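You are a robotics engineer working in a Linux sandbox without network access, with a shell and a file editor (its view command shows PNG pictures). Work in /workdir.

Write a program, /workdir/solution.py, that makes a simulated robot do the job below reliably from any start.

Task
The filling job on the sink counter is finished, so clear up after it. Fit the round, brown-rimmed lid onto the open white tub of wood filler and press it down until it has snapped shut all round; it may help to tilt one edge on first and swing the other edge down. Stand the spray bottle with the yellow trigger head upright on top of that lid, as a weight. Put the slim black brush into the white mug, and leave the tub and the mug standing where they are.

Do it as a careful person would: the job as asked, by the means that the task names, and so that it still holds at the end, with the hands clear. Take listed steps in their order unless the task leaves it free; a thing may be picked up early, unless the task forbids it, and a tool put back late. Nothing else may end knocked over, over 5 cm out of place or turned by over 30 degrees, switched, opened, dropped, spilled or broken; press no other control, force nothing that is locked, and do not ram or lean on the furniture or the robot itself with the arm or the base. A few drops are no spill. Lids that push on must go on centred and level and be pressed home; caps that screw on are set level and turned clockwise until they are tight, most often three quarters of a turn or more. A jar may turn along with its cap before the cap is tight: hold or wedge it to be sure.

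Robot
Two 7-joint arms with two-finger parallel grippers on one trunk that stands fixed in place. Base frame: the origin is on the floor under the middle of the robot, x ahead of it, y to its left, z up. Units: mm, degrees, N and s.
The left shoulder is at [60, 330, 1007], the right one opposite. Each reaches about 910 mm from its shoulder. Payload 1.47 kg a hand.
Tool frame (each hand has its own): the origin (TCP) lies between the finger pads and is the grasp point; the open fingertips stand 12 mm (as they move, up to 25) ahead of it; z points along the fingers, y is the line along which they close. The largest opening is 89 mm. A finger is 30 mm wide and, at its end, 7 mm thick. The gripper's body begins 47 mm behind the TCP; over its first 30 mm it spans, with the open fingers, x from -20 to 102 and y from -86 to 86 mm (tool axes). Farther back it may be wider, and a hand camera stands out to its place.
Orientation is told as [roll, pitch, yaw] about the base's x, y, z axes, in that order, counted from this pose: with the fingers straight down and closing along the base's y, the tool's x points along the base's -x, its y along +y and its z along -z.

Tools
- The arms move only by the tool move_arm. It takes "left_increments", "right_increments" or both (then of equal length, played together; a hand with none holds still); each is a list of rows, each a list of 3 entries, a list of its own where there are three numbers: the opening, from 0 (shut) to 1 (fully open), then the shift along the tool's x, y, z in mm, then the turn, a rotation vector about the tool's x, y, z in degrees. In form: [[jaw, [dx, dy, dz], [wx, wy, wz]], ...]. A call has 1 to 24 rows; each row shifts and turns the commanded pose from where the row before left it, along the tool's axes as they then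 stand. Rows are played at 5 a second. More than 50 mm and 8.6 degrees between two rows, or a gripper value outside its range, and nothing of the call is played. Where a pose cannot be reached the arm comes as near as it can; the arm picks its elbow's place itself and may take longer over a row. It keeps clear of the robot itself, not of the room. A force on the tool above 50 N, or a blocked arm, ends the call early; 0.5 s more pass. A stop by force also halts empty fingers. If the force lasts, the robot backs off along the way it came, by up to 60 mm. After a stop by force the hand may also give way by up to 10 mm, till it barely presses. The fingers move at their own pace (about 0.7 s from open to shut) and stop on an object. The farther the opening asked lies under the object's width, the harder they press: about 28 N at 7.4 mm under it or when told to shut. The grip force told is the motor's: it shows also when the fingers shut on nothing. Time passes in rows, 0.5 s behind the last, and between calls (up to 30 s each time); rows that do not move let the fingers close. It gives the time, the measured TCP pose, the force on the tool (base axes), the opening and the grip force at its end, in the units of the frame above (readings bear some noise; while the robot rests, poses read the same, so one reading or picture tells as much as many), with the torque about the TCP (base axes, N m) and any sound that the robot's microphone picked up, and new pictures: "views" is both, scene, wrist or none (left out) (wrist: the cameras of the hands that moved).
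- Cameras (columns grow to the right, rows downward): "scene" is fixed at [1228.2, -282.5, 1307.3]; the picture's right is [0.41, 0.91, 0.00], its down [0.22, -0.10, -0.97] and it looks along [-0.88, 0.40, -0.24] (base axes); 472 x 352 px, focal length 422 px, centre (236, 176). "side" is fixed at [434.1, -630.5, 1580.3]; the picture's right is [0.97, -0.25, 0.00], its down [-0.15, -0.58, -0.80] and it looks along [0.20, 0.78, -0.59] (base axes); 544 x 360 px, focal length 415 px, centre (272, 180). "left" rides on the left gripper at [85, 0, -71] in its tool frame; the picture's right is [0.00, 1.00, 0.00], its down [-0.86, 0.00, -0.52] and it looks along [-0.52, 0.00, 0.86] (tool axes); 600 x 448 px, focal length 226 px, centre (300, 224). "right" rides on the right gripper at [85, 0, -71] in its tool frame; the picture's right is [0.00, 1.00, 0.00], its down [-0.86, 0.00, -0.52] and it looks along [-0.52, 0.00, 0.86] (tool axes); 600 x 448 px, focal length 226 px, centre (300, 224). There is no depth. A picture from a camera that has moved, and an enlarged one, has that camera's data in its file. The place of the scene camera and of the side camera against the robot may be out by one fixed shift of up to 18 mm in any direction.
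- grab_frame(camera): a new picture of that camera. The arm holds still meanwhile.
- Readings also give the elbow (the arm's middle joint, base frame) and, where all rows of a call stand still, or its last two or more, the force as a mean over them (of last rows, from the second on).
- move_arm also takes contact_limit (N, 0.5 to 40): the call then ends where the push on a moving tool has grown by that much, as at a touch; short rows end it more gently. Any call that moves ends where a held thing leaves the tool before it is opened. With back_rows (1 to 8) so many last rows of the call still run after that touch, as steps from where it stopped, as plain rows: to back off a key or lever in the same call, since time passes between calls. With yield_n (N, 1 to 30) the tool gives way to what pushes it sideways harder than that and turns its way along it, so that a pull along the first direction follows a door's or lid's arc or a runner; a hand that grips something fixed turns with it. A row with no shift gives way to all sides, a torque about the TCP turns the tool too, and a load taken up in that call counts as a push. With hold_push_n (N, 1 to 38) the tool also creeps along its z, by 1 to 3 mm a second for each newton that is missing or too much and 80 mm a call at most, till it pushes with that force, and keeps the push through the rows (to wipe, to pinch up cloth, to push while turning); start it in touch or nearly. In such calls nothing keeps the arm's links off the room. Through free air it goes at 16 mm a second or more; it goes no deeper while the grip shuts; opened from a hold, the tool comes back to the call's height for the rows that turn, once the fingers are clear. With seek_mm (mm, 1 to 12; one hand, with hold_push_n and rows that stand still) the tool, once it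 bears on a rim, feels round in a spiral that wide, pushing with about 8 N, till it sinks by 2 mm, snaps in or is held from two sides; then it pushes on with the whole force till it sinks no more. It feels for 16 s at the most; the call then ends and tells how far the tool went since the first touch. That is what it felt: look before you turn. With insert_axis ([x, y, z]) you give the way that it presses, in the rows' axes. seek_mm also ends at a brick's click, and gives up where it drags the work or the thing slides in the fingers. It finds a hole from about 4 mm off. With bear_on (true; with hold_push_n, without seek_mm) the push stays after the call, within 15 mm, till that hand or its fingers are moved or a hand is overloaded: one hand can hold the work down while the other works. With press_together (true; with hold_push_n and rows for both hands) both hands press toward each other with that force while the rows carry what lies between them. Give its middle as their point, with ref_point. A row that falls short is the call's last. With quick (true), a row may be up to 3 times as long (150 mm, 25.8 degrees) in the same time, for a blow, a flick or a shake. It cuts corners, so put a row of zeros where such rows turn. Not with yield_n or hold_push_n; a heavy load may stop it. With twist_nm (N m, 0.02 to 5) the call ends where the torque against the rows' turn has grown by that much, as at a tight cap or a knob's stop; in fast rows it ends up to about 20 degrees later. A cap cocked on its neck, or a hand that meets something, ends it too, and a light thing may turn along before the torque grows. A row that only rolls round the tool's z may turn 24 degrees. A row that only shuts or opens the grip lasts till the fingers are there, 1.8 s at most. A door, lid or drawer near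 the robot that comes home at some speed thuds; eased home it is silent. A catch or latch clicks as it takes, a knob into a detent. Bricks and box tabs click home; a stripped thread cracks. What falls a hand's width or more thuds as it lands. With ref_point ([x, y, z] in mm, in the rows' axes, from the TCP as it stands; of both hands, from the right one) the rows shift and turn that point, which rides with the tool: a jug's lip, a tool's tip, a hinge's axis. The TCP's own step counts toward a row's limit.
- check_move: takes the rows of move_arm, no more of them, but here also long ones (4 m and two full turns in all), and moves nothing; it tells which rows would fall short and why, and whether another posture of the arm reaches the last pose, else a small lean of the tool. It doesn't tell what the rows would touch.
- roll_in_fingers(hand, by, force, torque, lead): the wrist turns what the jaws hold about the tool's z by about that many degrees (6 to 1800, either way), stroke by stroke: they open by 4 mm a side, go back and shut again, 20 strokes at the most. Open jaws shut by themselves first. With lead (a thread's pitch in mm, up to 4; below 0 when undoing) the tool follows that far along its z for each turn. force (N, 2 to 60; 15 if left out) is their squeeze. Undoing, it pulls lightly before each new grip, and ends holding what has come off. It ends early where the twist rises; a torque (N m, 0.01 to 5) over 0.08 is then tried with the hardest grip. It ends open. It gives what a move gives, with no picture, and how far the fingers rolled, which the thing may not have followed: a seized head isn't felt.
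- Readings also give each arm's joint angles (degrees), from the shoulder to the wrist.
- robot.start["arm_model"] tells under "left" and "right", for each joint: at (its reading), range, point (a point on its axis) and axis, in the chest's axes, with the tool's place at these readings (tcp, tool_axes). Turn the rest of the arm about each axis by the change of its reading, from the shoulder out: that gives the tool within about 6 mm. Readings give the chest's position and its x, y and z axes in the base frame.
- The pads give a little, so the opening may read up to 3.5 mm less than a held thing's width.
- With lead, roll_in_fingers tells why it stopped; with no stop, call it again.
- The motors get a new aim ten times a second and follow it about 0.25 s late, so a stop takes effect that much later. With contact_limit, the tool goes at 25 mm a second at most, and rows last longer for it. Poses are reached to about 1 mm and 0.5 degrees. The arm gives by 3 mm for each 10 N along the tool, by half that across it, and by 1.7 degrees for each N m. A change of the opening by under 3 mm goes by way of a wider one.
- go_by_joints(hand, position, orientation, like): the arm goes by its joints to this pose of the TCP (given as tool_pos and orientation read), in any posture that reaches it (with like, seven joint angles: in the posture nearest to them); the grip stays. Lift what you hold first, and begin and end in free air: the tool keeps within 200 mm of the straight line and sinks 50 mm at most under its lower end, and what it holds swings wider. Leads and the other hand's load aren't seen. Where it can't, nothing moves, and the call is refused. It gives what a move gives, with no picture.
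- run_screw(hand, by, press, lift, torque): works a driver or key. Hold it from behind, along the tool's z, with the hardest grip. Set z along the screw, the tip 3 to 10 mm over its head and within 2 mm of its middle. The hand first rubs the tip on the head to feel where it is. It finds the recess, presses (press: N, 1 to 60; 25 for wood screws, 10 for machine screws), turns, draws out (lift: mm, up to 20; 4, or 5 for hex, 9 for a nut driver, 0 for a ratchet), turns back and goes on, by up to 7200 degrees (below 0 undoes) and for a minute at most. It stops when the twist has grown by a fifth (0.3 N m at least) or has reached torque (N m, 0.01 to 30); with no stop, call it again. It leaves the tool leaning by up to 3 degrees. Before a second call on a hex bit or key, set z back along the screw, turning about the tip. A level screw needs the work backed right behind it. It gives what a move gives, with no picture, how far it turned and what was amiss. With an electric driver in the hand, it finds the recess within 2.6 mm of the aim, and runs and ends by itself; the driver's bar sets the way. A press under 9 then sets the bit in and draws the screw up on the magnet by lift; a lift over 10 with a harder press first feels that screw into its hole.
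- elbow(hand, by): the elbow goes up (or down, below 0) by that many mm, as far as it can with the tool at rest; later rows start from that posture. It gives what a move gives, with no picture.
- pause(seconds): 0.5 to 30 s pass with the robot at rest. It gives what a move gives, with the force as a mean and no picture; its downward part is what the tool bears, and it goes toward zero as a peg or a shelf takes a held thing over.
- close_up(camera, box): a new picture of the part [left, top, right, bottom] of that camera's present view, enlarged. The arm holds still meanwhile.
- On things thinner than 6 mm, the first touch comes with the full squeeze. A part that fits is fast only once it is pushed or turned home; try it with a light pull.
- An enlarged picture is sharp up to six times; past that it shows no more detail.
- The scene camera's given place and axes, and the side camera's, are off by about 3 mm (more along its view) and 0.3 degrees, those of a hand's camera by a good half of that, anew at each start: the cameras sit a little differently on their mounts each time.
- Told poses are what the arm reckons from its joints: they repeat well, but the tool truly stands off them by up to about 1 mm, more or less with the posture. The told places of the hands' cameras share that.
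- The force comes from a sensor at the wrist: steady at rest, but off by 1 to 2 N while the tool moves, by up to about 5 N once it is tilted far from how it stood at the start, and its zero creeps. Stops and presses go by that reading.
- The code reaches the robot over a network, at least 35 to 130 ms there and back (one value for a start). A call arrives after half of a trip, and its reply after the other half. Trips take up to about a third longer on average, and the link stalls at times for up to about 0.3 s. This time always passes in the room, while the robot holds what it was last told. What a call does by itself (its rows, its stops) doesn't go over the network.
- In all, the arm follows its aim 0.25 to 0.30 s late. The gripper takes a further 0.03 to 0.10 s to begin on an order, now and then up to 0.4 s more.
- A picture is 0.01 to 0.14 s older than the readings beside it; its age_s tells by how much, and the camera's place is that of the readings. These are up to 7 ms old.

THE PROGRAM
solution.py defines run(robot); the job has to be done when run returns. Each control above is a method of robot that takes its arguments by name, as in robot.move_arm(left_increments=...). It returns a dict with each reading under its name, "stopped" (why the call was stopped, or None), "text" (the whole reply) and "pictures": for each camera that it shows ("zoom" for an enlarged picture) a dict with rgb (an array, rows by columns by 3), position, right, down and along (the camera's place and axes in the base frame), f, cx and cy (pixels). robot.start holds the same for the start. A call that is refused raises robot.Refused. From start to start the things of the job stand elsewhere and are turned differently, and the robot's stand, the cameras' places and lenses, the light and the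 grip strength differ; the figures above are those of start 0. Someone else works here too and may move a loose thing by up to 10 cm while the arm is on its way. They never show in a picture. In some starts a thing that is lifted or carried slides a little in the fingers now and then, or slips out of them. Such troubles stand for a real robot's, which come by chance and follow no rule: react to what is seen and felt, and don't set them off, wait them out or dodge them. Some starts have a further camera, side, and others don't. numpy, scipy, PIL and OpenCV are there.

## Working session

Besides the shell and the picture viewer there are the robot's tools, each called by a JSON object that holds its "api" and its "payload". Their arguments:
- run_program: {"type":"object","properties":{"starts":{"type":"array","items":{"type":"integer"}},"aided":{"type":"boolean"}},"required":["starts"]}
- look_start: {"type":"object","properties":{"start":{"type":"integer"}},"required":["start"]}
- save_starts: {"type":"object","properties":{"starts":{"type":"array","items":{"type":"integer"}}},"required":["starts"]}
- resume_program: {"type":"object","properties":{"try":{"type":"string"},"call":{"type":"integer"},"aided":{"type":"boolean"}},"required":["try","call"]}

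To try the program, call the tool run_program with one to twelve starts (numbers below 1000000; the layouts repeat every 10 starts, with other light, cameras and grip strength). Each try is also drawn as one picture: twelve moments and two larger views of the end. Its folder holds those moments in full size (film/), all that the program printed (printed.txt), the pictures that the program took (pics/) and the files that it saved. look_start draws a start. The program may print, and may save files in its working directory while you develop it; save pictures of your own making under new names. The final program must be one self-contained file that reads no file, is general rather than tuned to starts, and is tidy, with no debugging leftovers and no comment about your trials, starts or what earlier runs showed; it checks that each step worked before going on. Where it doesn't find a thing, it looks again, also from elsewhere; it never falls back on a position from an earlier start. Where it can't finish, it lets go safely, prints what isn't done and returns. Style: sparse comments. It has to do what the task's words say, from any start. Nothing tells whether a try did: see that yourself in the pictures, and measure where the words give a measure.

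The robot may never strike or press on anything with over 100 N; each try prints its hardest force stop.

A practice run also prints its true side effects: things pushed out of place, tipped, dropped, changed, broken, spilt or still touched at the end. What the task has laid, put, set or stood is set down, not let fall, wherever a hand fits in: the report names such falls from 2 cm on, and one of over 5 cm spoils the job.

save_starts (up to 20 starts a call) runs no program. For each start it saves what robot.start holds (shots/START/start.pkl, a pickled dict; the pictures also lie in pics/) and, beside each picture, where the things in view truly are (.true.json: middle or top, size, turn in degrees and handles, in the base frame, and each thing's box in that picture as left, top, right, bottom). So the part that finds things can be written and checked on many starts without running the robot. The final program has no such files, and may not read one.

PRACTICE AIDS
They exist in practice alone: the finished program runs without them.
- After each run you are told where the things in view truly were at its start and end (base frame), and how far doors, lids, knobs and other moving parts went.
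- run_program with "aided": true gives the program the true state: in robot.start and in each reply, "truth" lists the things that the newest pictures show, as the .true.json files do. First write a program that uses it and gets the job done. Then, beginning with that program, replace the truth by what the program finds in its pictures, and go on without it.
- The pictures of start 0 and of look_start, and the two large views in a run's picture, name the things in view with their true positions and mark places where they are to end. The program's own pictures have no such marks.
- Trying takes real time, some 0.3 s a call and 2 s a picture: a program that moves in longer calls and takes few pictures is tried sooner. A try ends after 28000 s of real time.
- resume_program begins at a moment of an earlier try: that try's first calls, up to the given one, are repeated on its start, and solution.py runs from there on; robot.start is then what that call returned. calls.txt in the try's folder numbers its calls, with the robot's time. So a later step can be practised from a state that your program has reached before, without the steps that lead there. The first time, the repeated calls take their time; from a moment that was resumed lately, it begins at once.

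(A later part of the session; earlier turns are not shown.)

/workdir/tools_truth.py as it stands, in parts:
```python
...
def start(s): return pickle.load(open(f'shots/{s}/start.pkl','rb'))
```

View /workdir/pics/m_scene.png

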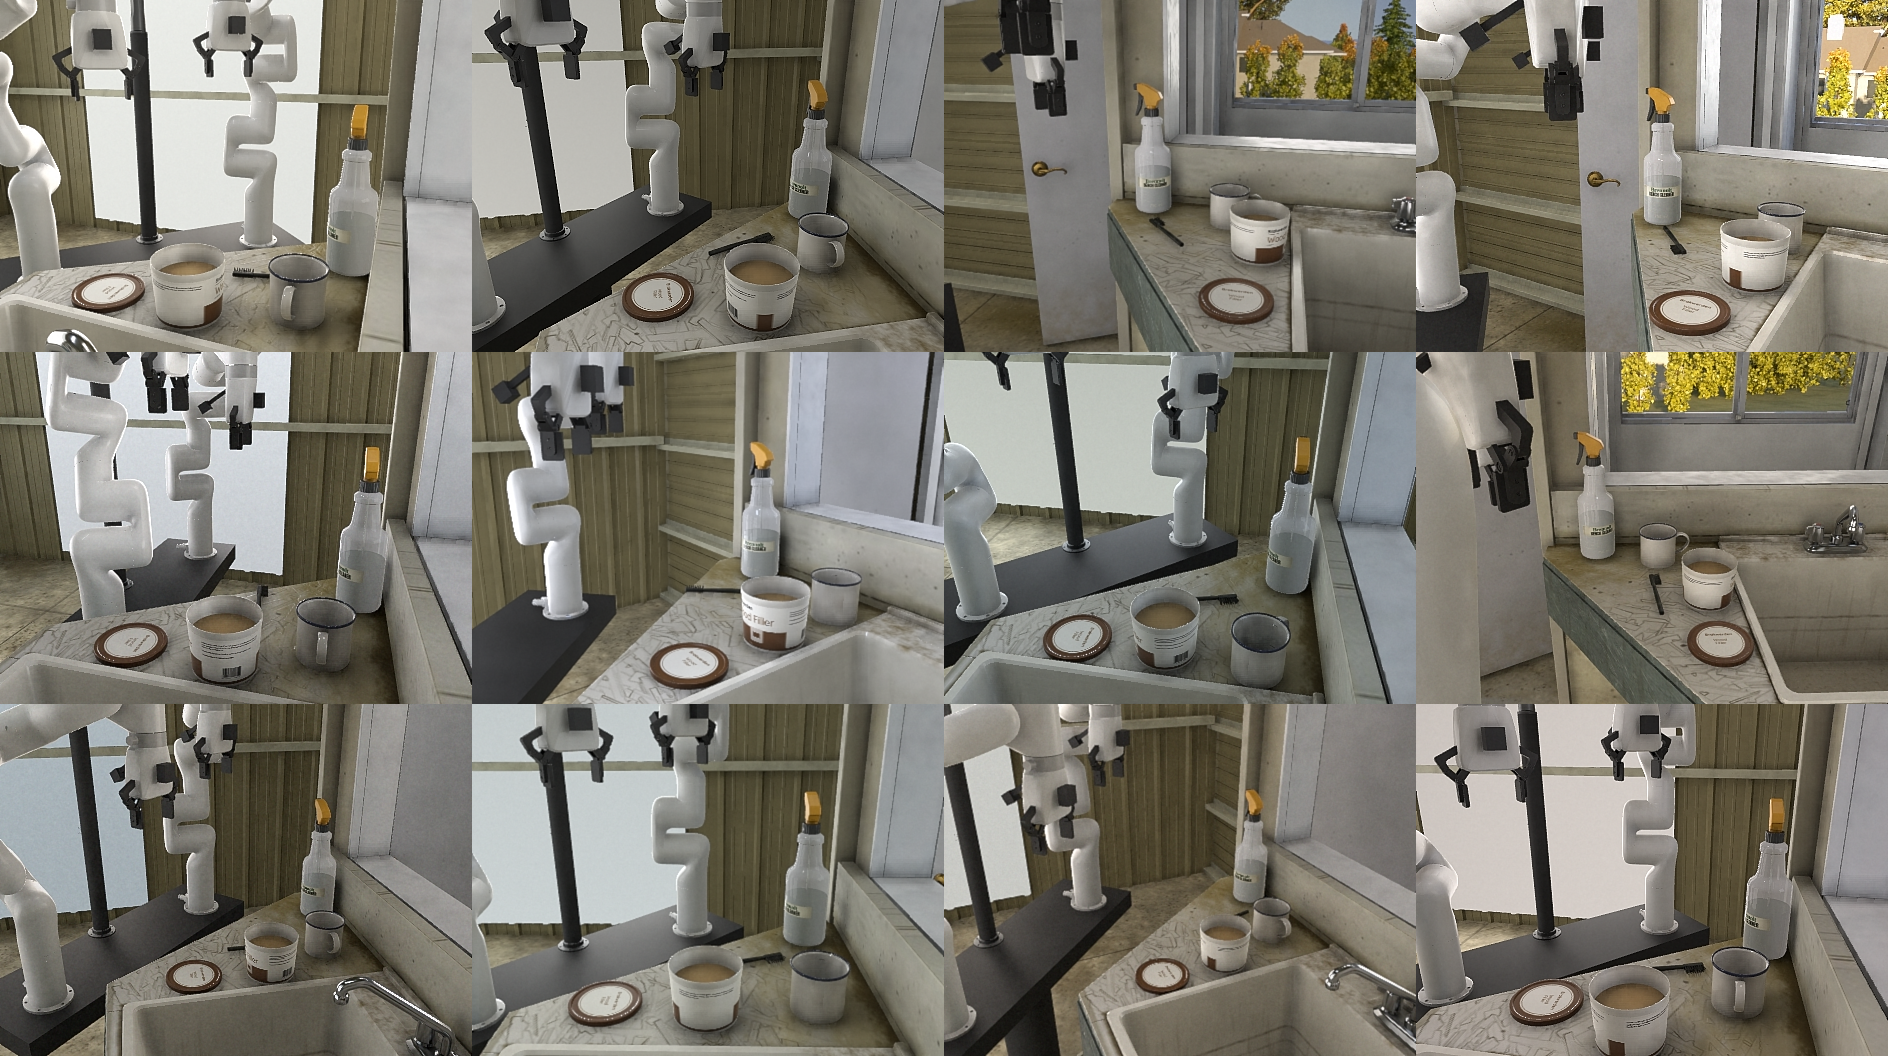

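View /workdir/pics/m_side.png

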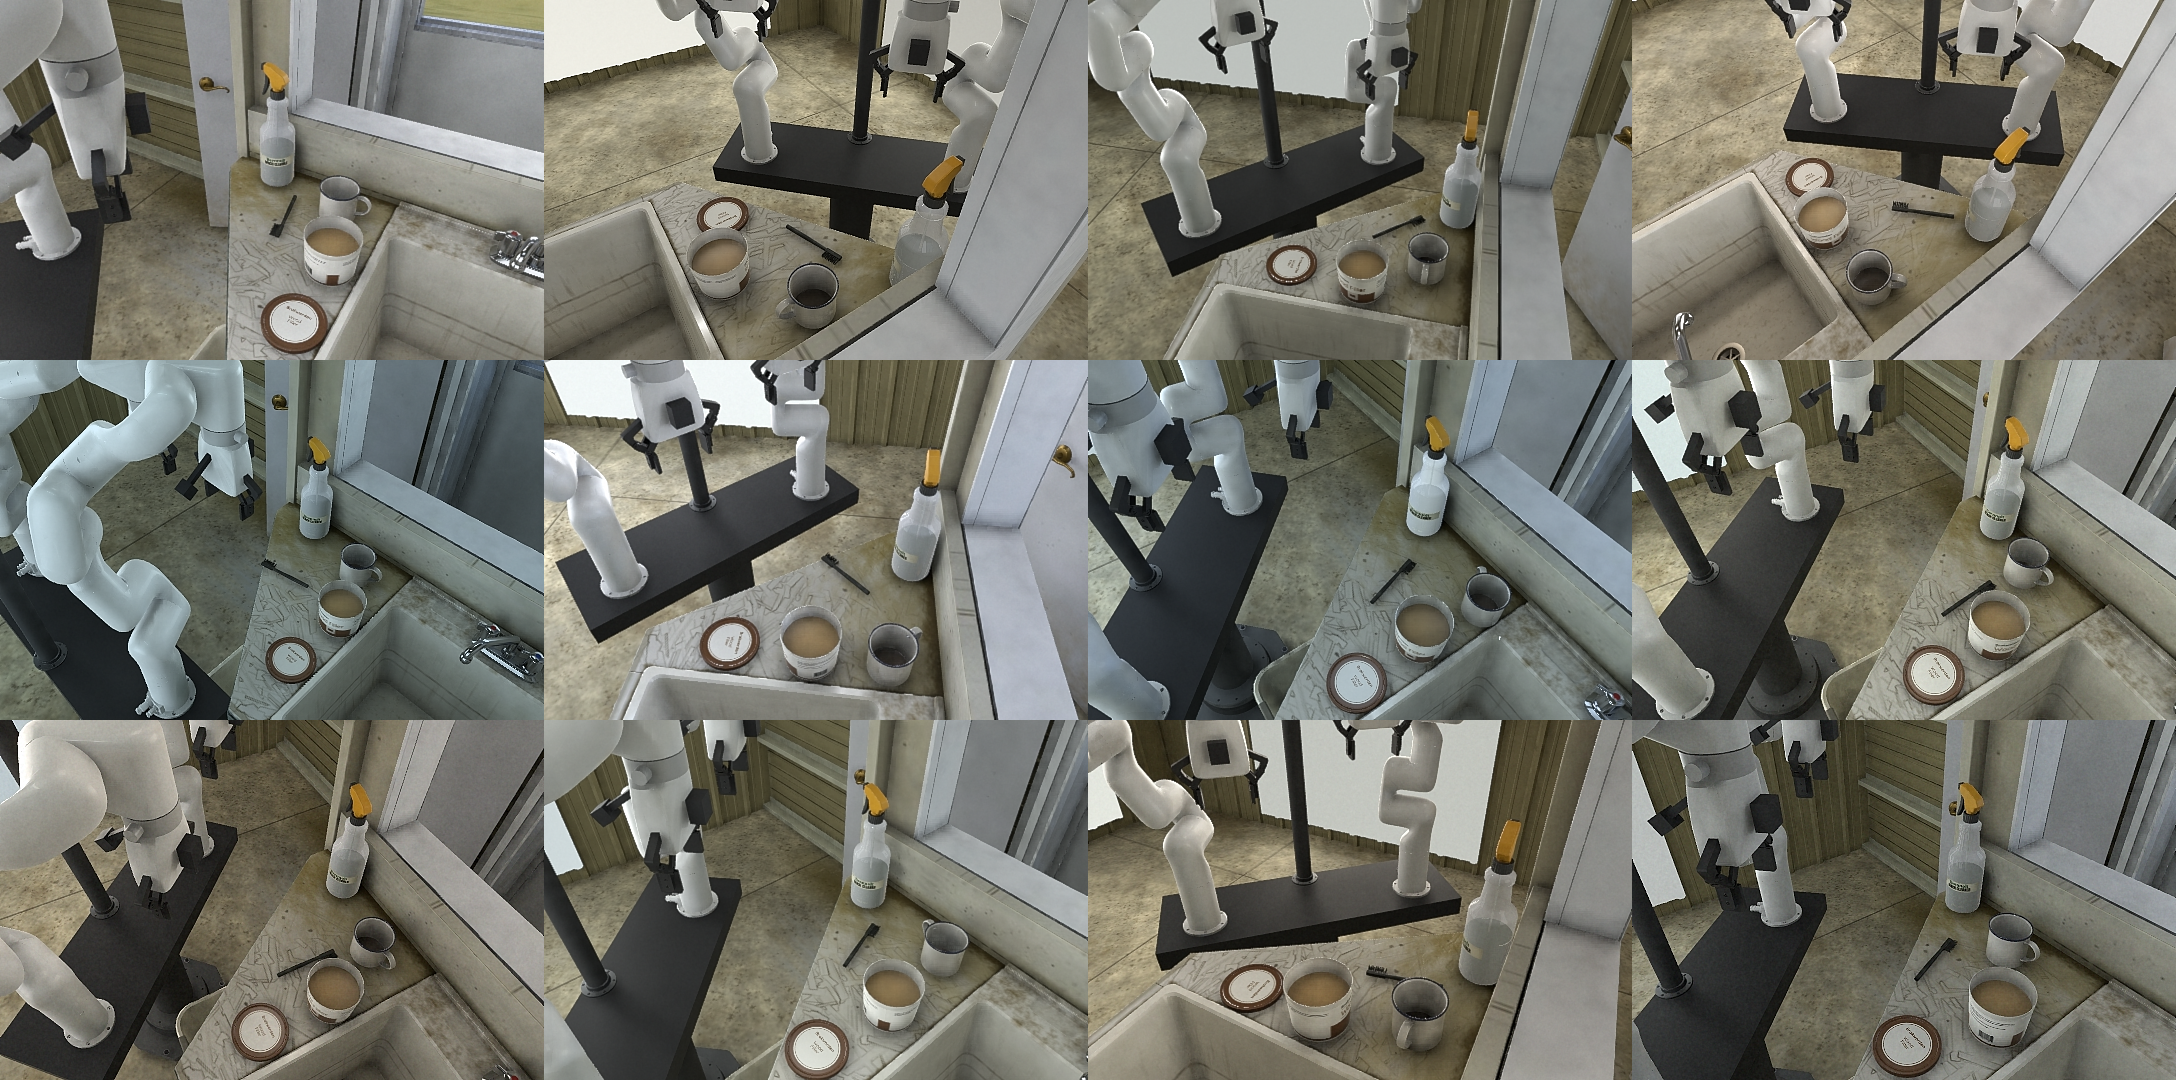

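View /workdir/pics/m_right.png

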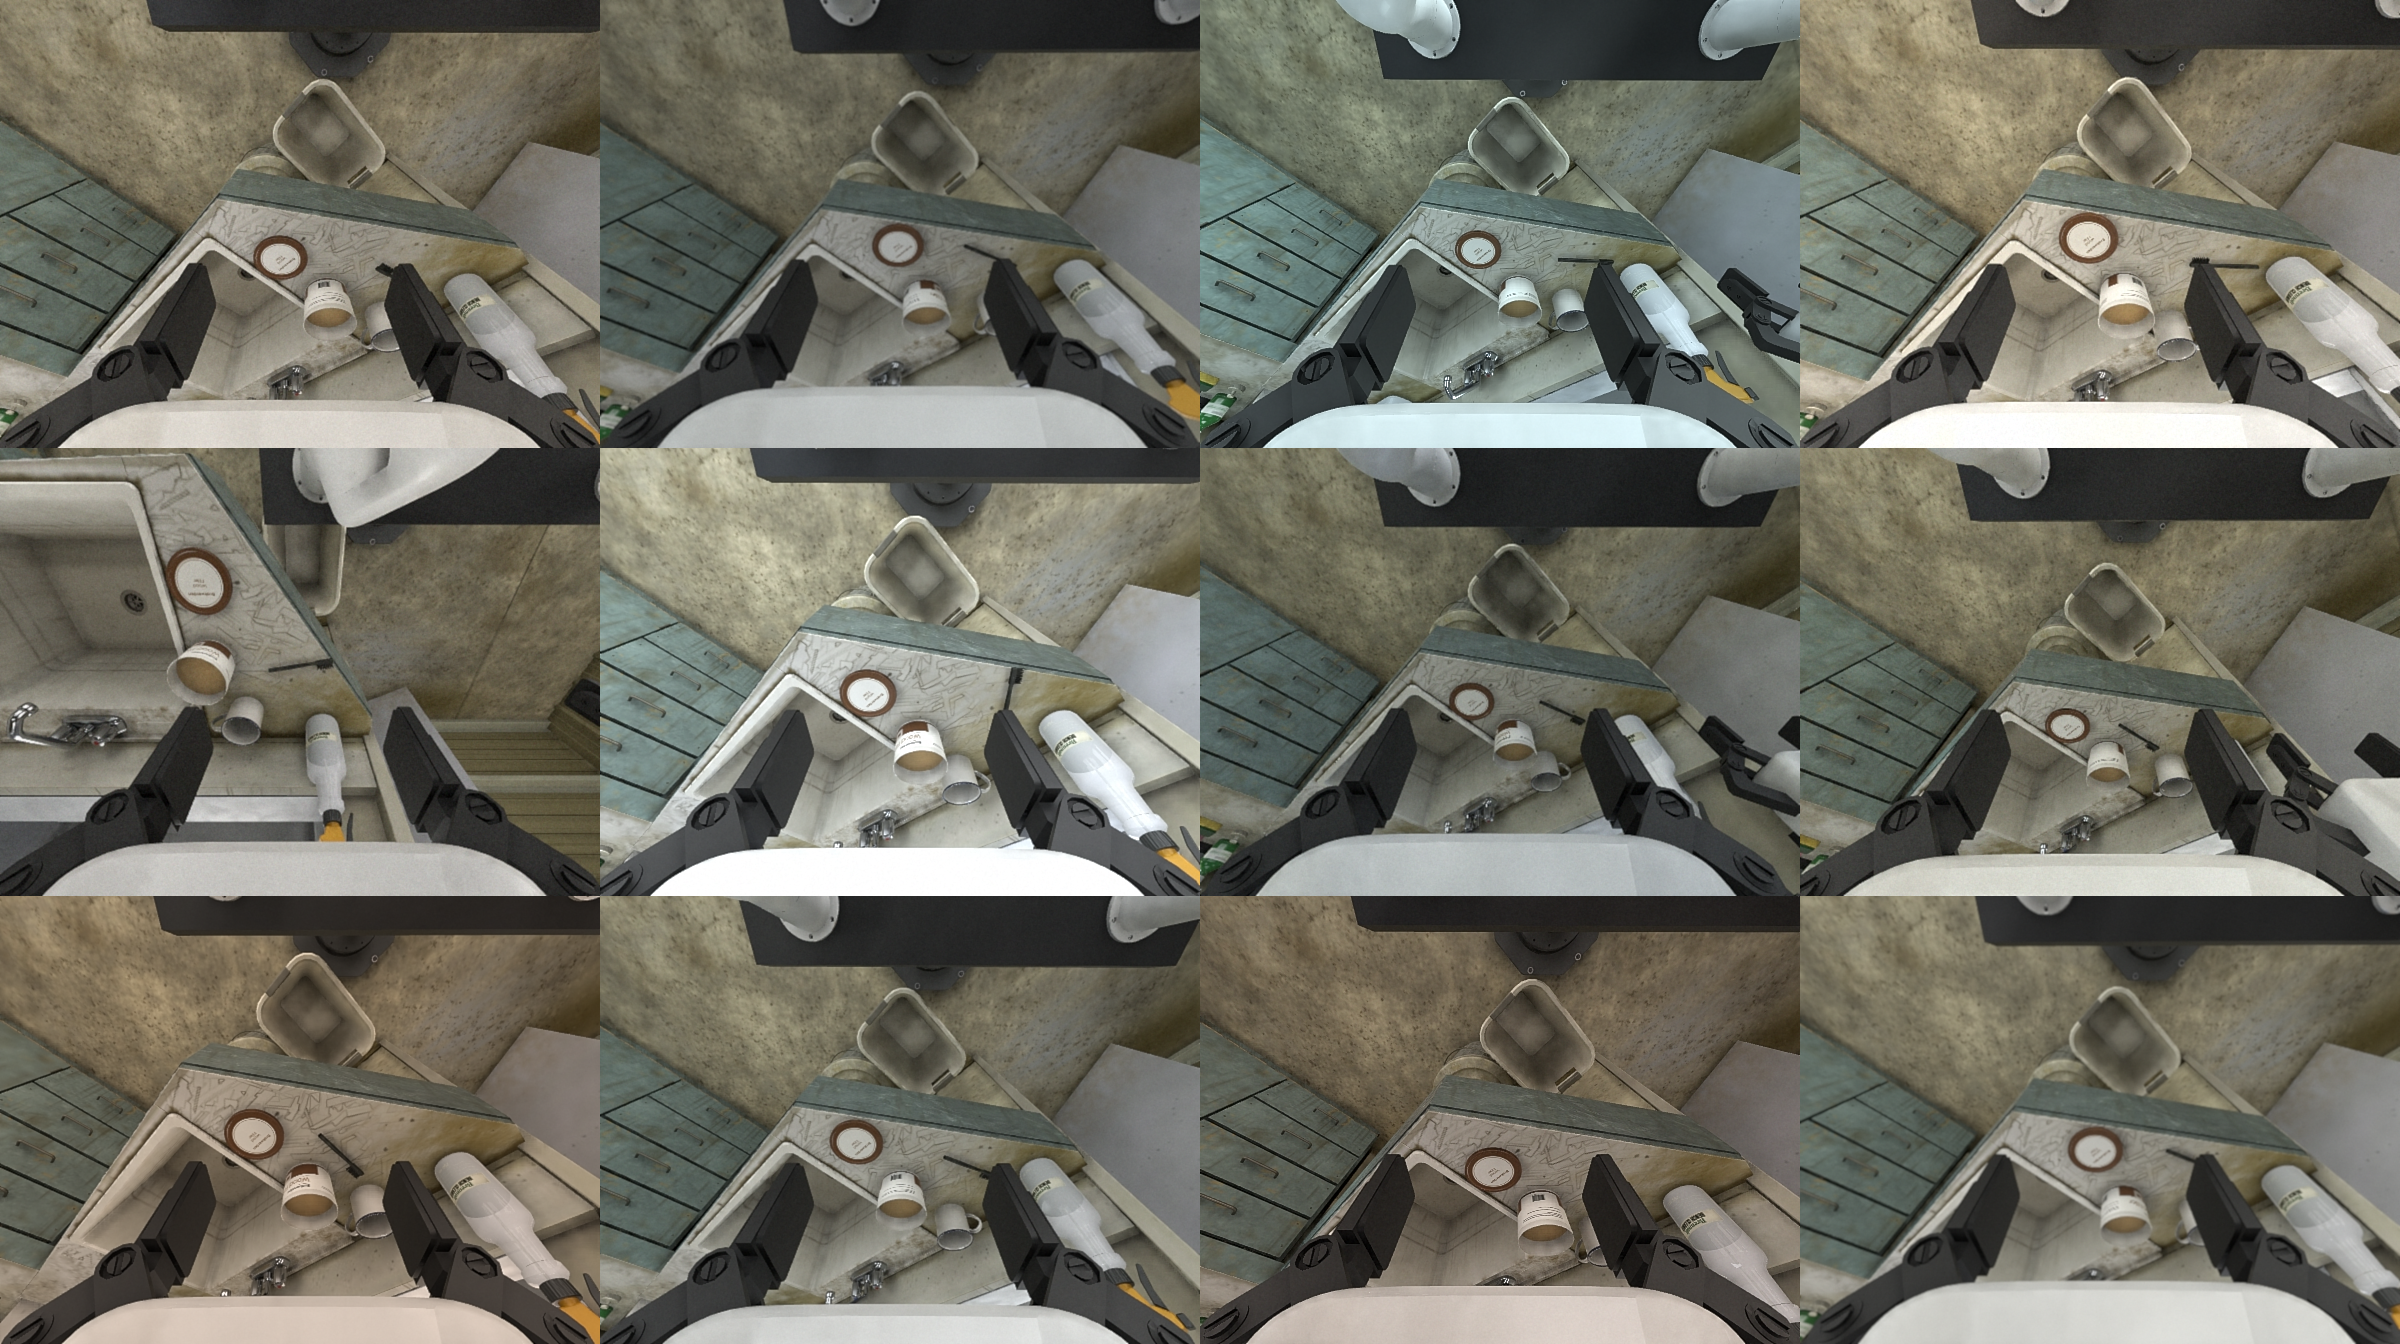

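```bash
cd /workdir; cat > devlib.py <<'E'
import numpy as np, math, cv2
from scipy.spatial.transform import Rotation as Rot
R0=np.diag([-1.,1.,-1.])
def rot_from_rpy(o): return Rot.from_euler('xyz',o,degrees=True).as_matrix()@R0
def rpy_from_rot(R): return Rot.from_matrix(R@R0).as_euler('xyz',degrees=True)
def unit(v): v=np.asarray(v,float); return v/np.linalg.norm(v)
def proj(pic,P):
    d=np.asarray(P,float)-pic['position']; z=d@pic['along']
    return np.stack([pic['cx']+pic['f']*(d@pic['right'])/z, pic['cy']+pic['f']*(d@pic['down'])/z],-1)
def down(yaw,pitch=0,roll=0): return rot_from_rpy([roll,pitch,yaw])
class Arm:
    def __init__(s,robot,hand):
        s.r=robot; s.h=hand; s.jaw=1.0; s.take(robot.start); s.jaw=min(1,robot.start[hand+'_opening']/89)
    def take(s,rep):
        s.rep=rep; s.p=np.array(rep[s.h+'_tool_pos'],float); s.R=rot_from_rpy(rep[s.h+'_orientation'])
        s.F=np.array(rep[s.h+'_ft_force']); s.M=np.array(rep[s.h+'_moment']); s.op=rep[s.h+'_opening']
        return rep
    def rows(s,p,R,jaw,step,turn,p0=None,Ra=None):
        p0=s.p if p0 is None else p0; Ra=s.R if Ra is None else Ra
        w=Rot.from_matrix(Ra.T@R).as_rotvec(); d=np.asarray(p,float)-p0
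        n=max(1,math.ceil(np.linalg.norm(d)/step),math.ceil(np.degrees(np.linalg.norm(w))/turn))
        out=[]
        for i in range(n):
            Ri=Ra@Rot.from_rotvec(w*i/n).as_matrix()
            out.append([float(jaw),(Ri.T@d/n).tolist(),np.degrees(w/n).tolist()])
        return out
    def go(s,p=None,R=None,jaw=None,step=35,turn=8,**kw):
        p=s.p if p is None else p; R=s.R if R is None else R
        if jaw is not None: s.jaw=jaw
        rows=s.rows(p,R,s.jaw,step,turn)
        for i in range(0,len(rows),24):
            rep=s.take(s.r.move_arm(**{s.h+'_increments':rows[i:i+24]},**kw))
            if rep['stopped']: break
        print('go',s.h,np.round(p,1),'->',s.p,'err',np.round(np.linalg.norm(s.p-p),1),np.round(np.degrees(Rot.from_matrix(s.R.T@R).magnitude()),1),'F',s.F,'M',s.M,'op',s.op,rep['stopped'])
        return rep
    def grip(s,jaw):
        s.jaw=jaw
        rep=s.take(s.r.move_arm(**{s.h+'_increments':[[float(jaw),[0,0,0],[0,0,0]]]}))
        print('grip',jaw,s.op,rep[s.h+'_grasp_force'],s.F)
        return rep
def truth(rep): return {t['name']:t for t in rep['truth']}
E
cat > solution.py <<'E'
import sys,os
print(os.getcwd(), os.listdir('.'))
sys.path.insert(0,'/workdir')
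from devlib import *
def run(robot):
    print([m for m in dir(robot) if not m.startswith('_')])
    T=truth(robot.start)
    def zoom(cam,pic,P,r):
        u=proj(pic,P); s=pic['f']*r/np.linalg.norm(P-pic['position'])
        rep=robot.close_up(camera=cam,box=[int(u[0]-s),int(u[1]-s*.75),int(u[0]+s),int(u[1]+s*.75)])
        z=rep['pictures']['zoom']; print(z['rgb'].shape,z['f'],z['cx'],z['cy']); return rep
    for n,r in [('lid',75),('wood filler tub',85),('enamel mug',85),('black detail brush',90),('spray bottle of green cleaner',220)]:
        for cam in ['scene','side']:
            rep=zoom(cam,robot.start['pictures'][cam],np.array(T[n]['centre']),r)
    print(rep['text'])
    a=Arm(robot,'right')
    L=np.array(T['lid']['centre'])
    rep=a.go(L+[0,0,130],down(0),views='wrist')
    print(rep['text'])
    rep=a.go(L+[-50,0,40],down(0),views='both')
    rep=a.go(L+[-50,0,40],down(0),jaw=0,views='both')
    zoom('scene',robot.start['pictures']['scene'],a.p,120)
    zoom('side',robot.start['pictures']['side'],a.p,120)
E
```

```text
(no output)
```

{"api": "run_program", "payload": {"starts": [3], "aided": true}}

```text
start 3: the program crashed; ended at 6 s after 14 calls; force stops 0; side effects: none; picture: runs/002_start3/film.png
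truly, at the start (base frame, mm): wood filler tub middle [624.0, -172.0, 990.0], turned 120.0 degrees; spray bottle of green cleaner middle [572.0, 175.0, 1064.0], turned -45.0 degrees; lid middle [490.0, -245.0, 950.0], turned -45.0 degrees; black detail brush middle [549.0, 35.0, 949.0], turned -92.0 degrees; enamel mug middle [740.0, -36.0, 985.0], turned 87.0 degrees; spray trigger middle [552.0, 195.0, 1196.0], turned to -0.0 degrees (shut 0.0, open 18.0); spray head middle [567.0, 180.0, 1100.0], turned -45.0 degrees
truly, at the end (base frame, mm): wood filler tub middle [624.0, -172.0, 990.0], turned 120.0 degrees; spray bottle of green cleaner middle [572.0, 175.0, 1064.0], turned -45.0 degrees; lid middle [490.0, -245.0, 950.0], turned -45.0 degrees; black detail brush middle [549.0, 35.0, 949.0], turned -92.0 degrees; enamel mug middle [740.0, -36.0, 985.0], turned 87.0 degrees; spray trigger middle [552.0, 195.0, 1196.0], turned to -0.0 degrees (shut 0.0, open 18.0); spray head middle [567.0, 180.0, 1100.0], turned -45.0 degrees
truly, parts that move: spray trigger turns from 0 (shut) to 18 (open) degrees: -0 at the start, -0 to -0 on the way, -0 at the end
/workdir/runs/002_start3 ['.link', 'solution.py', 'printed.txt', 'pics']
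['Refused', 'start']
(352, 472, 3) 2259.8 93.5 -470.5
(360, 544, 3) 3239.7 1000.0 200.0
(352, 472, 3) 2239.6 -201.7 -213.1
(360, 544, 3) 2513.6 746.8 -74.5
(352, 472, 3) 2701.8 -417.7 -128.5
(360, 544, 3) 2351.4 396.8 -400.6
(352, 472, 3) 2564.5 164.4 -184.6
(360, 544, 3) 2513.6 135.4 -12.4
(352, 472, 3) 1157.9 224.0 182.0
(360, 544, 3) 916.9 63.7 138.1
2.26 times; it has an f, cx and cy of its own
go right [ 490. -245. 1080.] -> [ 489.8 -244.8 1081. ] err 1.0 0.1 F [-0.1  0.2  0.4] M [-0.04 -0.02  0.  ] op 88.9 None
clock: 3.2
left_tool_pos: [372.5, 121.6, 1216.2]
left_orientation: [0.0, -0.1, 0.0]
left_ft_force: [0.2, -0.2, 0.2]
left_moment: [0.03, 0.03, 0.01]
left_opening: 88.9
left_grasp_force: 0.0
left_joint angles: [51.0, -13.3, -13.7, 88.7, -3.2, 104.2, -143.1]
left_elbow: [58.0, 351.9, 1304.0]
right_tool_pos: [489.8, -244.8, 1081.0]
right_orientation: [0.0, 0.1, 0.0]
right_ft_force: [-0.1, 0.2, 0.4]
right_moment: [-0.04, -0.02, 0.0]
right_opening: 88.9
right_grasp_force: 0.0
right_joint angles: [70.5, -13.7, -52.4, 106.5, -10.9, 82.2, -159.6]
right_elbow: [86.0, -380.0, 1298.9]
right joints allow a turn about the tool's z of: [340.0, -60.0]
chest position: [-0.1, 0.1, 1007.1]
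chest axes: [[1.0, 0.0, 0.0], [0.0, 1.0, 0.0], [0.0, 0.0, 1.0]]
go right [ 440. -245.  990.] -> [ 439.9 -245.2  988.5] err 1.5 0.1 F [-0.1 -0.1 -0.1] M [ 0.01 -0.02  0.  ] op 88.9 None
go right [ 440. -245.  990.] -> [ 440.  -244.9  990.4] err 0.4 0.1 F [-0.2  0.1 -0.2] M [ 0.   -0.02  0.  ] op 0.0 None
Traceback (most recent call last):
  File "solution.py", line 22, in run
    zoom('scene',robot.start['pictures']['scene'],a.p,120)
    ~~~~^^^^^^^^^^^^^^^^^^^^^^^^^^^^^^^^^^^^^^^^^^^^^^^^^^
  File "solution.py", line 10, in zoom
    rep=robot.close_up(camera=cam,box=[int(u[0]-s),int(u[1]-s*.75),int(u[0]+s),int(u[1]+s*.75)])
Refused: 356 is not a number from 0 to 352
```

```bash
cd /workdir; ls runs/002_start3 runs/002_start3/pics; cat runs/002_start3/calls.txt; cat > mont.py <<'E'
import sys
from PIL import Image, ImageDraw
import os
def mont(files,out,cols=4,w=None):
    ims=[Image.open(f).convert('RGB') for f in files]
    W=w or max(i.width for i in ims)
    ims=[i.resize((W,int(i.height*W/i.width)),Image.LANCZOS) if w else i for i in ims]
    H=max(i.height for i in ims)
    cols=min(cols,len(ims))
    M=Image.new('RGB',(W*cols,H*((len(ims)+cols-1)//cols)))
    for k,i in enumerate(ims):
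        ImageDraw.Draw(i).text((3,3),'/'.join(files[k].split('/')[-3::2]),fill=(255,255,0))
        M.paste(i,((k%cols)*W,(k//cols)*H))
    M.save(out)
if __name__=='__main__':
    cols=int(sys.argv[1]); w=int(sys.argv[2]) or None
    mont(sys.argv[3:],'/workdir/pics/m.png',cols,w)
E
python3 mont.py 4 0 runs/002_start3/pics/*zoom*.png runs/002_start3/pics/01*right.png
```

```text
runs/002_start3:
calls.txt
film
film.png
pics
printed.txt
solution.py

runs/002_start3/pics:
000_left.json
000_left.png
000_right.json
000_right.png
000_scene.json
000_scene.png
000_side.json
000_side.png
001_zoom.json
001_zoom.png
002_zoom.json
002_zoom.png
003_zoom.json
003_zoom.png
004_zoom.json
004_zoom.png
005_zoom.json
005_zoom.png
006_zoom.json
006_zoom.png
007_zoom.json
007_zoom.png
008_zoom.json
008_zoom.png
009_zoom.json
009_zoom.png
010_zoom.json
010_zoom.png
011_right.json
011_right.png
012_right.json
012_right.png
012_scene.json
012_scene.png
013_right.json
013_right.png
013_scene.json
013_scene.png
1 0.1 s close_up
2 0.2 s close_up
3 0.3 s close_up
4 0.5 s close_up
5 0.6 s close_up
6 0.7 s close_up
7 0.8 s close_up
8 0.9 s close_up
9 1.1 s close_up
10 1.2 s close_up
11 3.2 s move_arm
12 4.5 s move_arm
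13 5.9 s move_arm
```

View /workdir/pics/m.png

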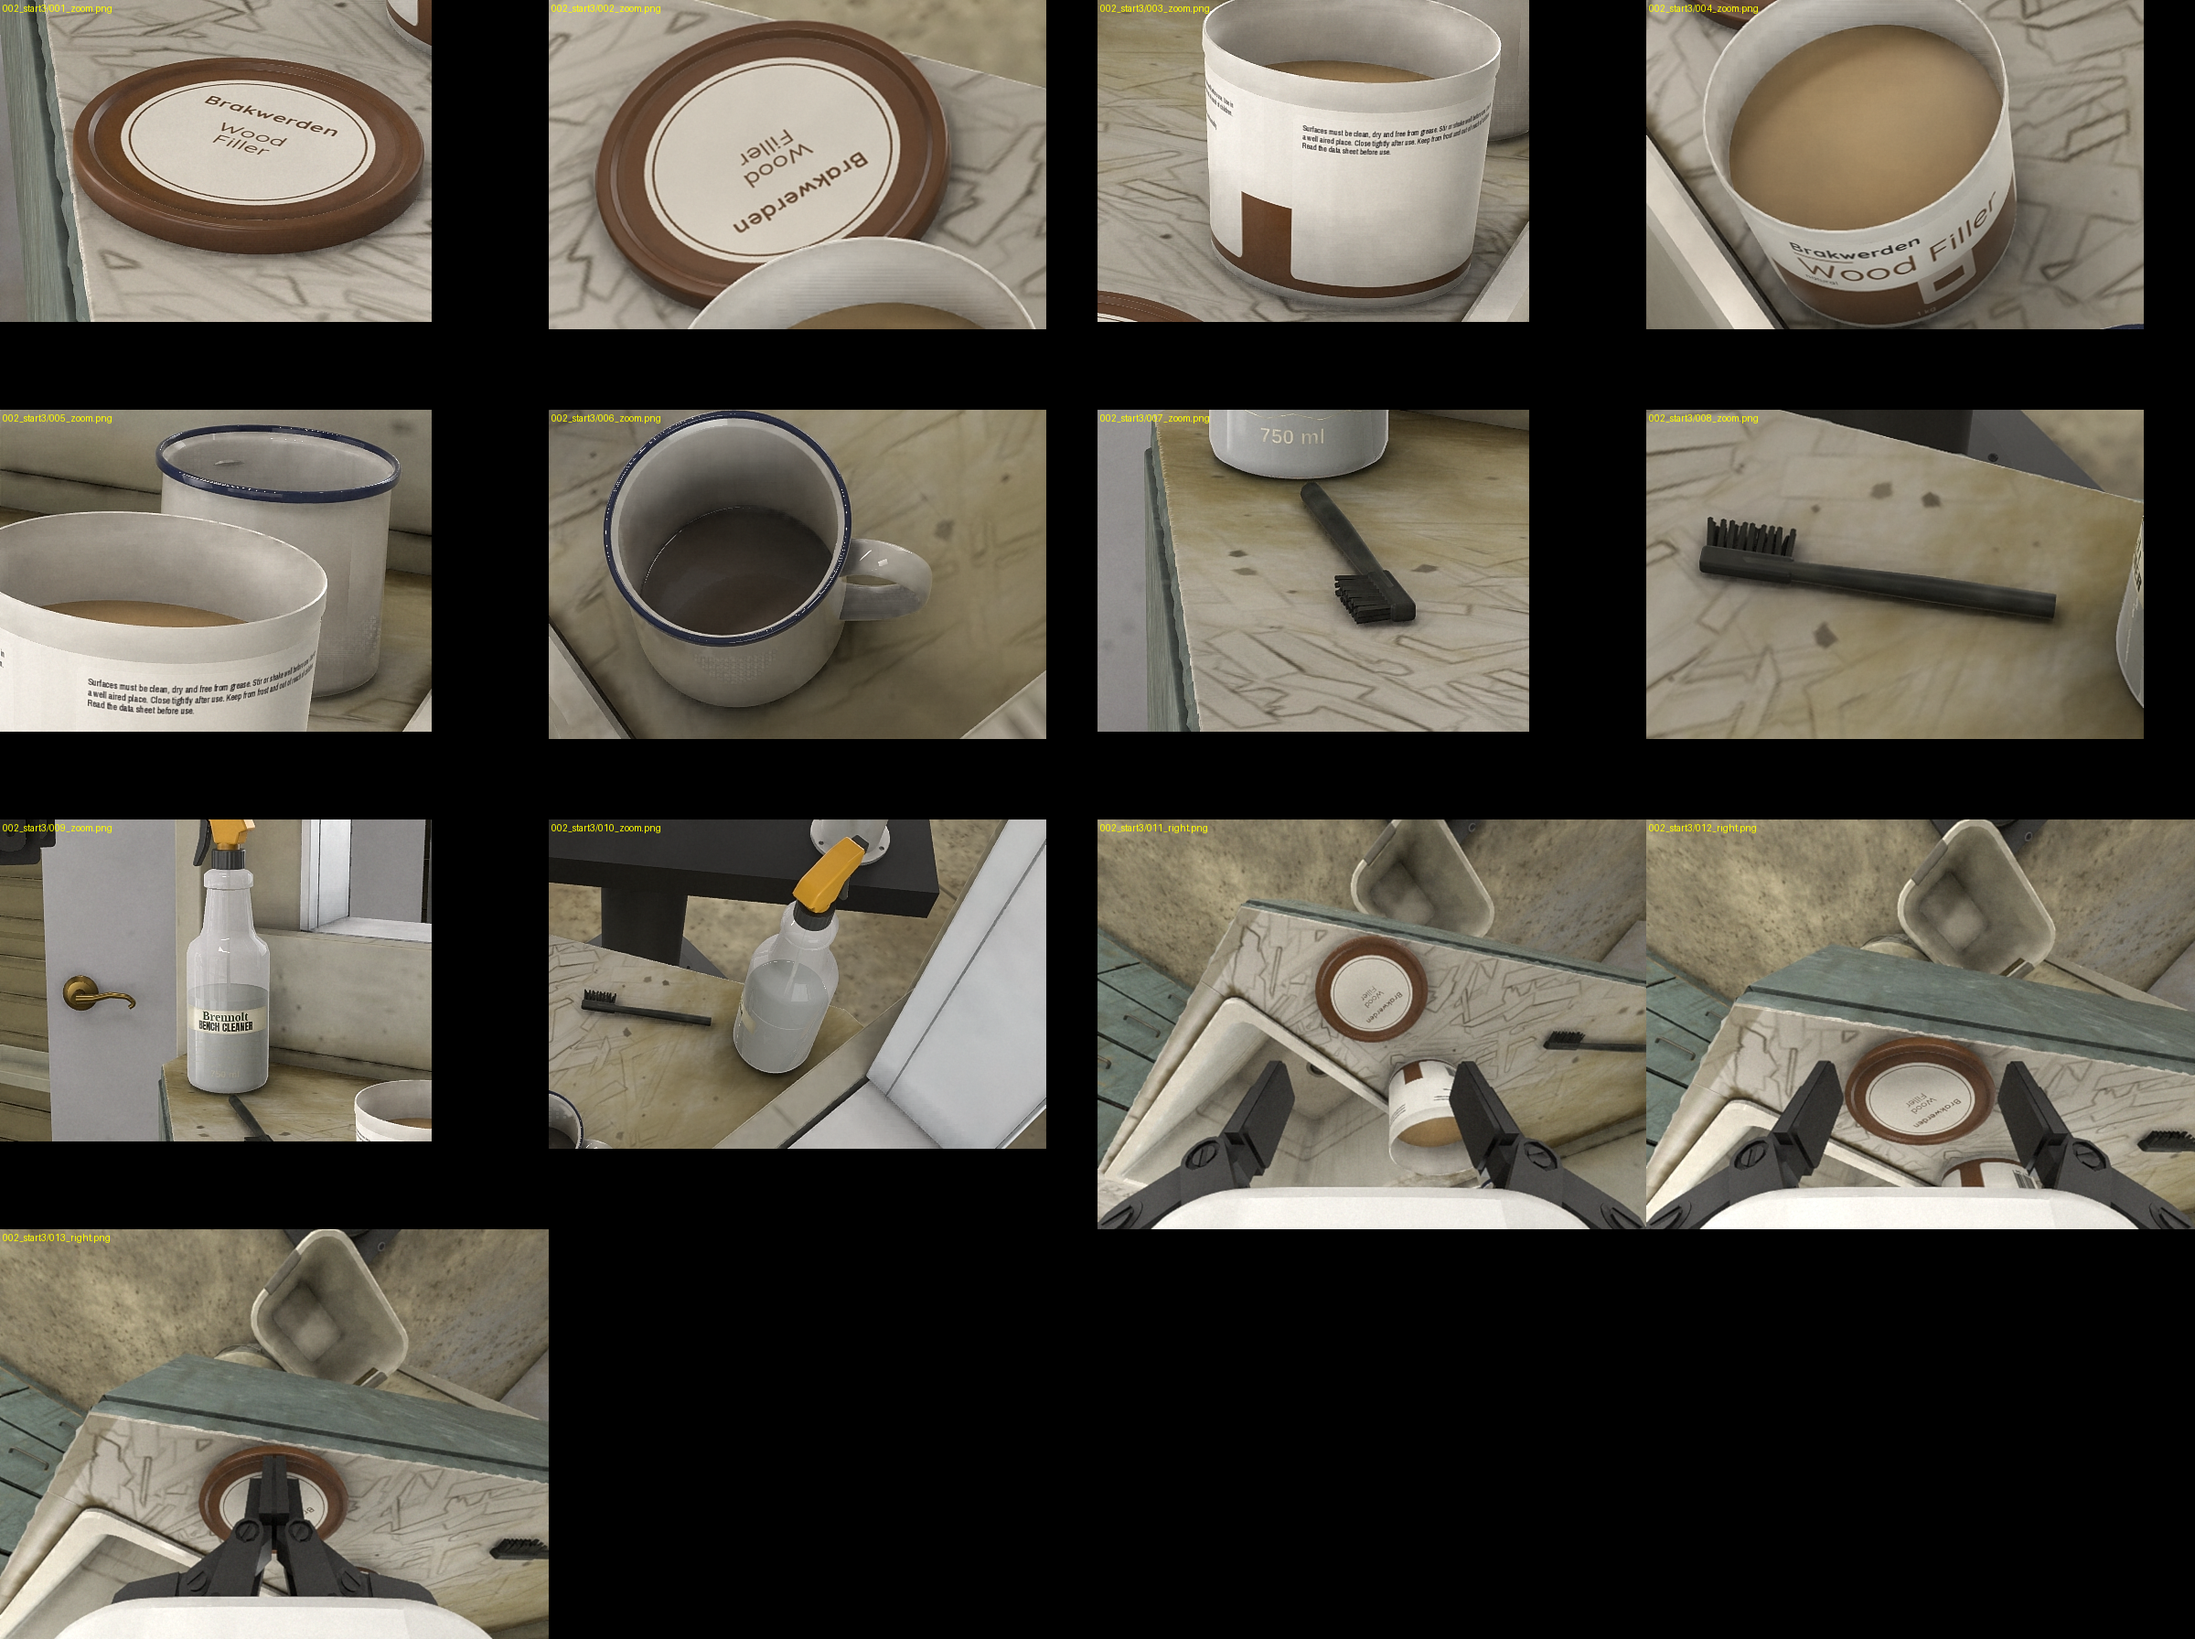

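```bash
cd /workdir; cat > vis.py <<'E'
import numpy as np, cv2, json
from PIL import Image
from devlib import proj
def load(path):
    path=path[:-4] if path.endswith('.png') else path
    d=json.load(open(path+'.json'))
    p={k:(np.array(v) if isinstance(v,list) else v) for k,v in d.items()}
    p['rgb']=np.array(Image.open(path+'.png').convert('RGB')); return p
def ortho(pic,z,x0,x1,y0,y1,res=1.0,grid=True):
    xs=np.arange(x1,x0,-res); ys=np.arange(y1,y0,-res)
    X,Y=np.meshgrid(xs,ys,indexing='ij')
    uv=proj(pic,np.stack([X,Y,np.full_like(X,z)],-1)).astype(np.float32)-0.5
    im=cv2.remap(pic['rgb'],uv[...,0],uv[...,1],cv2.INTER_CUBIC)
    if grid:
        for x in range(int(np.ceil(x0/100)*100),int(x1),100):
            r=int((x1-x)/res); cv2.line(im,(0,r),(im.shape[1],r),(0,255,255),1); cv2.putText(im,str(x),(2,r-2),0,.4,(255,255,0))
        for y in range(int(np.ceil(y0/100)*100),int(y1),100):
            c=int((y1-y)/res); cv2.line(im,(c,0),(c,im.shape[0]),(0,255,255),1); cv2.putText(im,str(y),(c+2,12),0,.4,(255,255,0))
    return im
def save(im,name='/workdir/pics/m.png'): Image.fromarray(im).save(name)
E
python3 -c "
from vis import *
a=ortho(load('runs/002_start3/pics/000_side'),945,250,950,-550,350)
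b=ortho(load('runs/002_start3/pics/011_right'),945,250,950,-550,350)
save(np.hstack([a,b]))
"
```

```text
(no output)
```

View /workdir/pics/m.png

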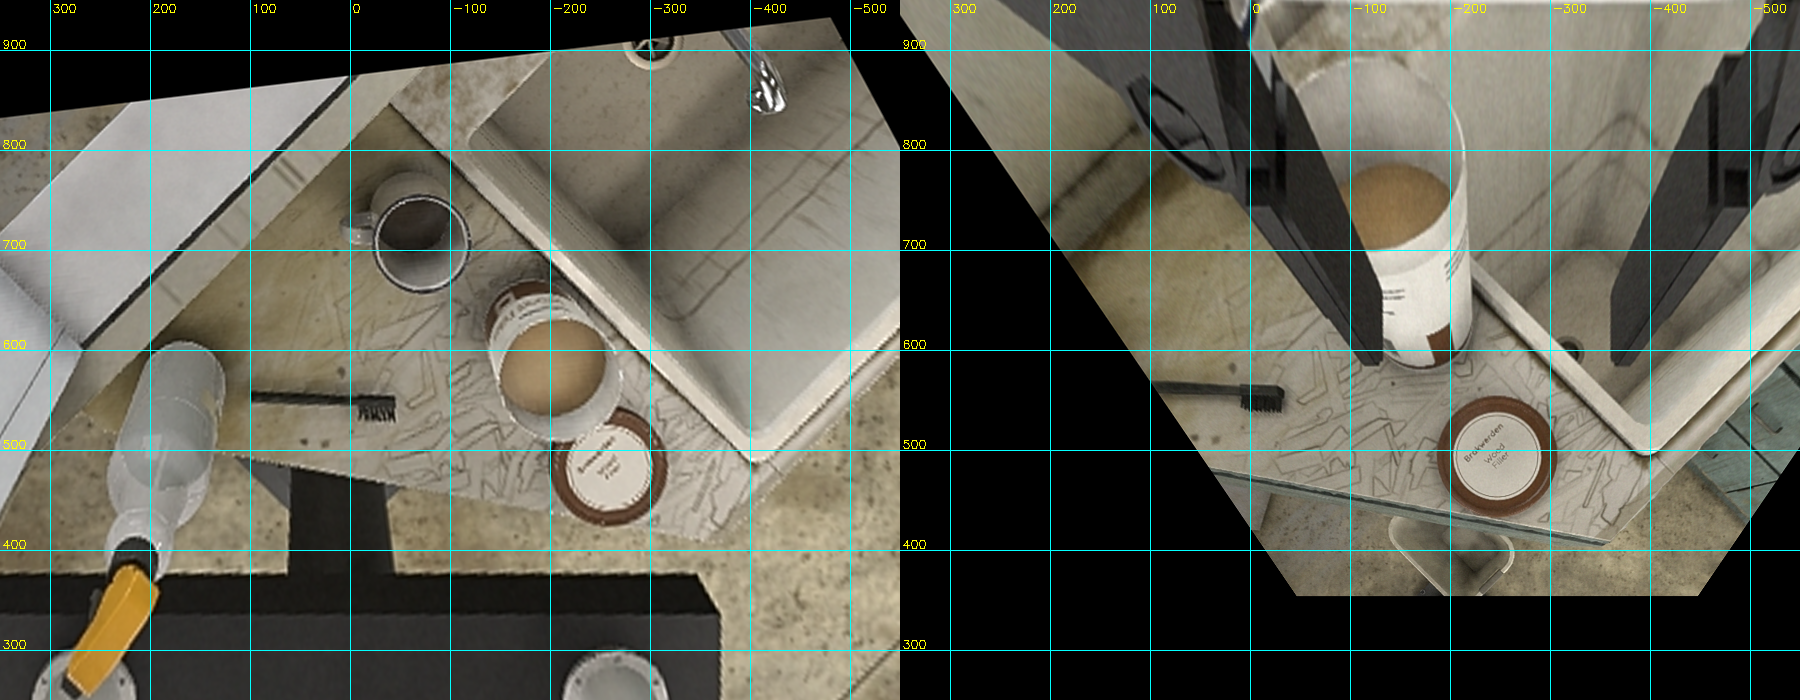

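```bash
cd /workdir; cat > solution.py <<'E'
import sys,os
sys.path.insert(0,'/workdir')
from devlib import *
def run(robot):
    T=truth(robot.start)
    a=Arm(robot,'right')
    L=np.array(T['lid']['centre'])
    def touch(p,z0,z1):
        a.go([p[0],p[1],z0])
        rep=a.go([p[0],p[1],z1],step=0.8,contact_limit=2)
        rep=a.take(robot.pause(seconds=0.6)); print('   TOUCH',a.op,a.p,a.F,'z free',a.p[2]+a.F[2]*0.0)
        a.go([p[0],p[1],z0])
    a.go(L+[10,130,100],down(0),jaw=0)
    touch(L+[10,130,0],978,960)
    a.go(L+[10,130,50])
    a.go(L+[0,0,50])
    touch(L,987,969)
    touch(L+[0,56,0],987,969)
    a.go(L+[10,150,50])
    for j in (0.25,0.5,0.75,1.0):
        a.go(L+[10,150,50],jaw=j)
        touch(L+[10,150,0],975 if j<0.7 else 970,957 if j<0.7 else 952)
    # chord grip
    a.go(L+[10,150,50])
    a.go(L+[-70,0,50])
    a.go([L[0]-70,L[1],945+15])
    rep=a.go([L[0]-53,L[1],945+15],step=2,views='both')
    print(truth(rep)['lid'])
    for j in (0.95,0.9):
        a.grip(j)
        rep=a.go(views='both'); print(truth(rep)['lid'])
    rep=a.go(a.p+[0,0,15],step=3,views='both'); print(truth(rep)['lid'])
E
```

```text
(no output)
```

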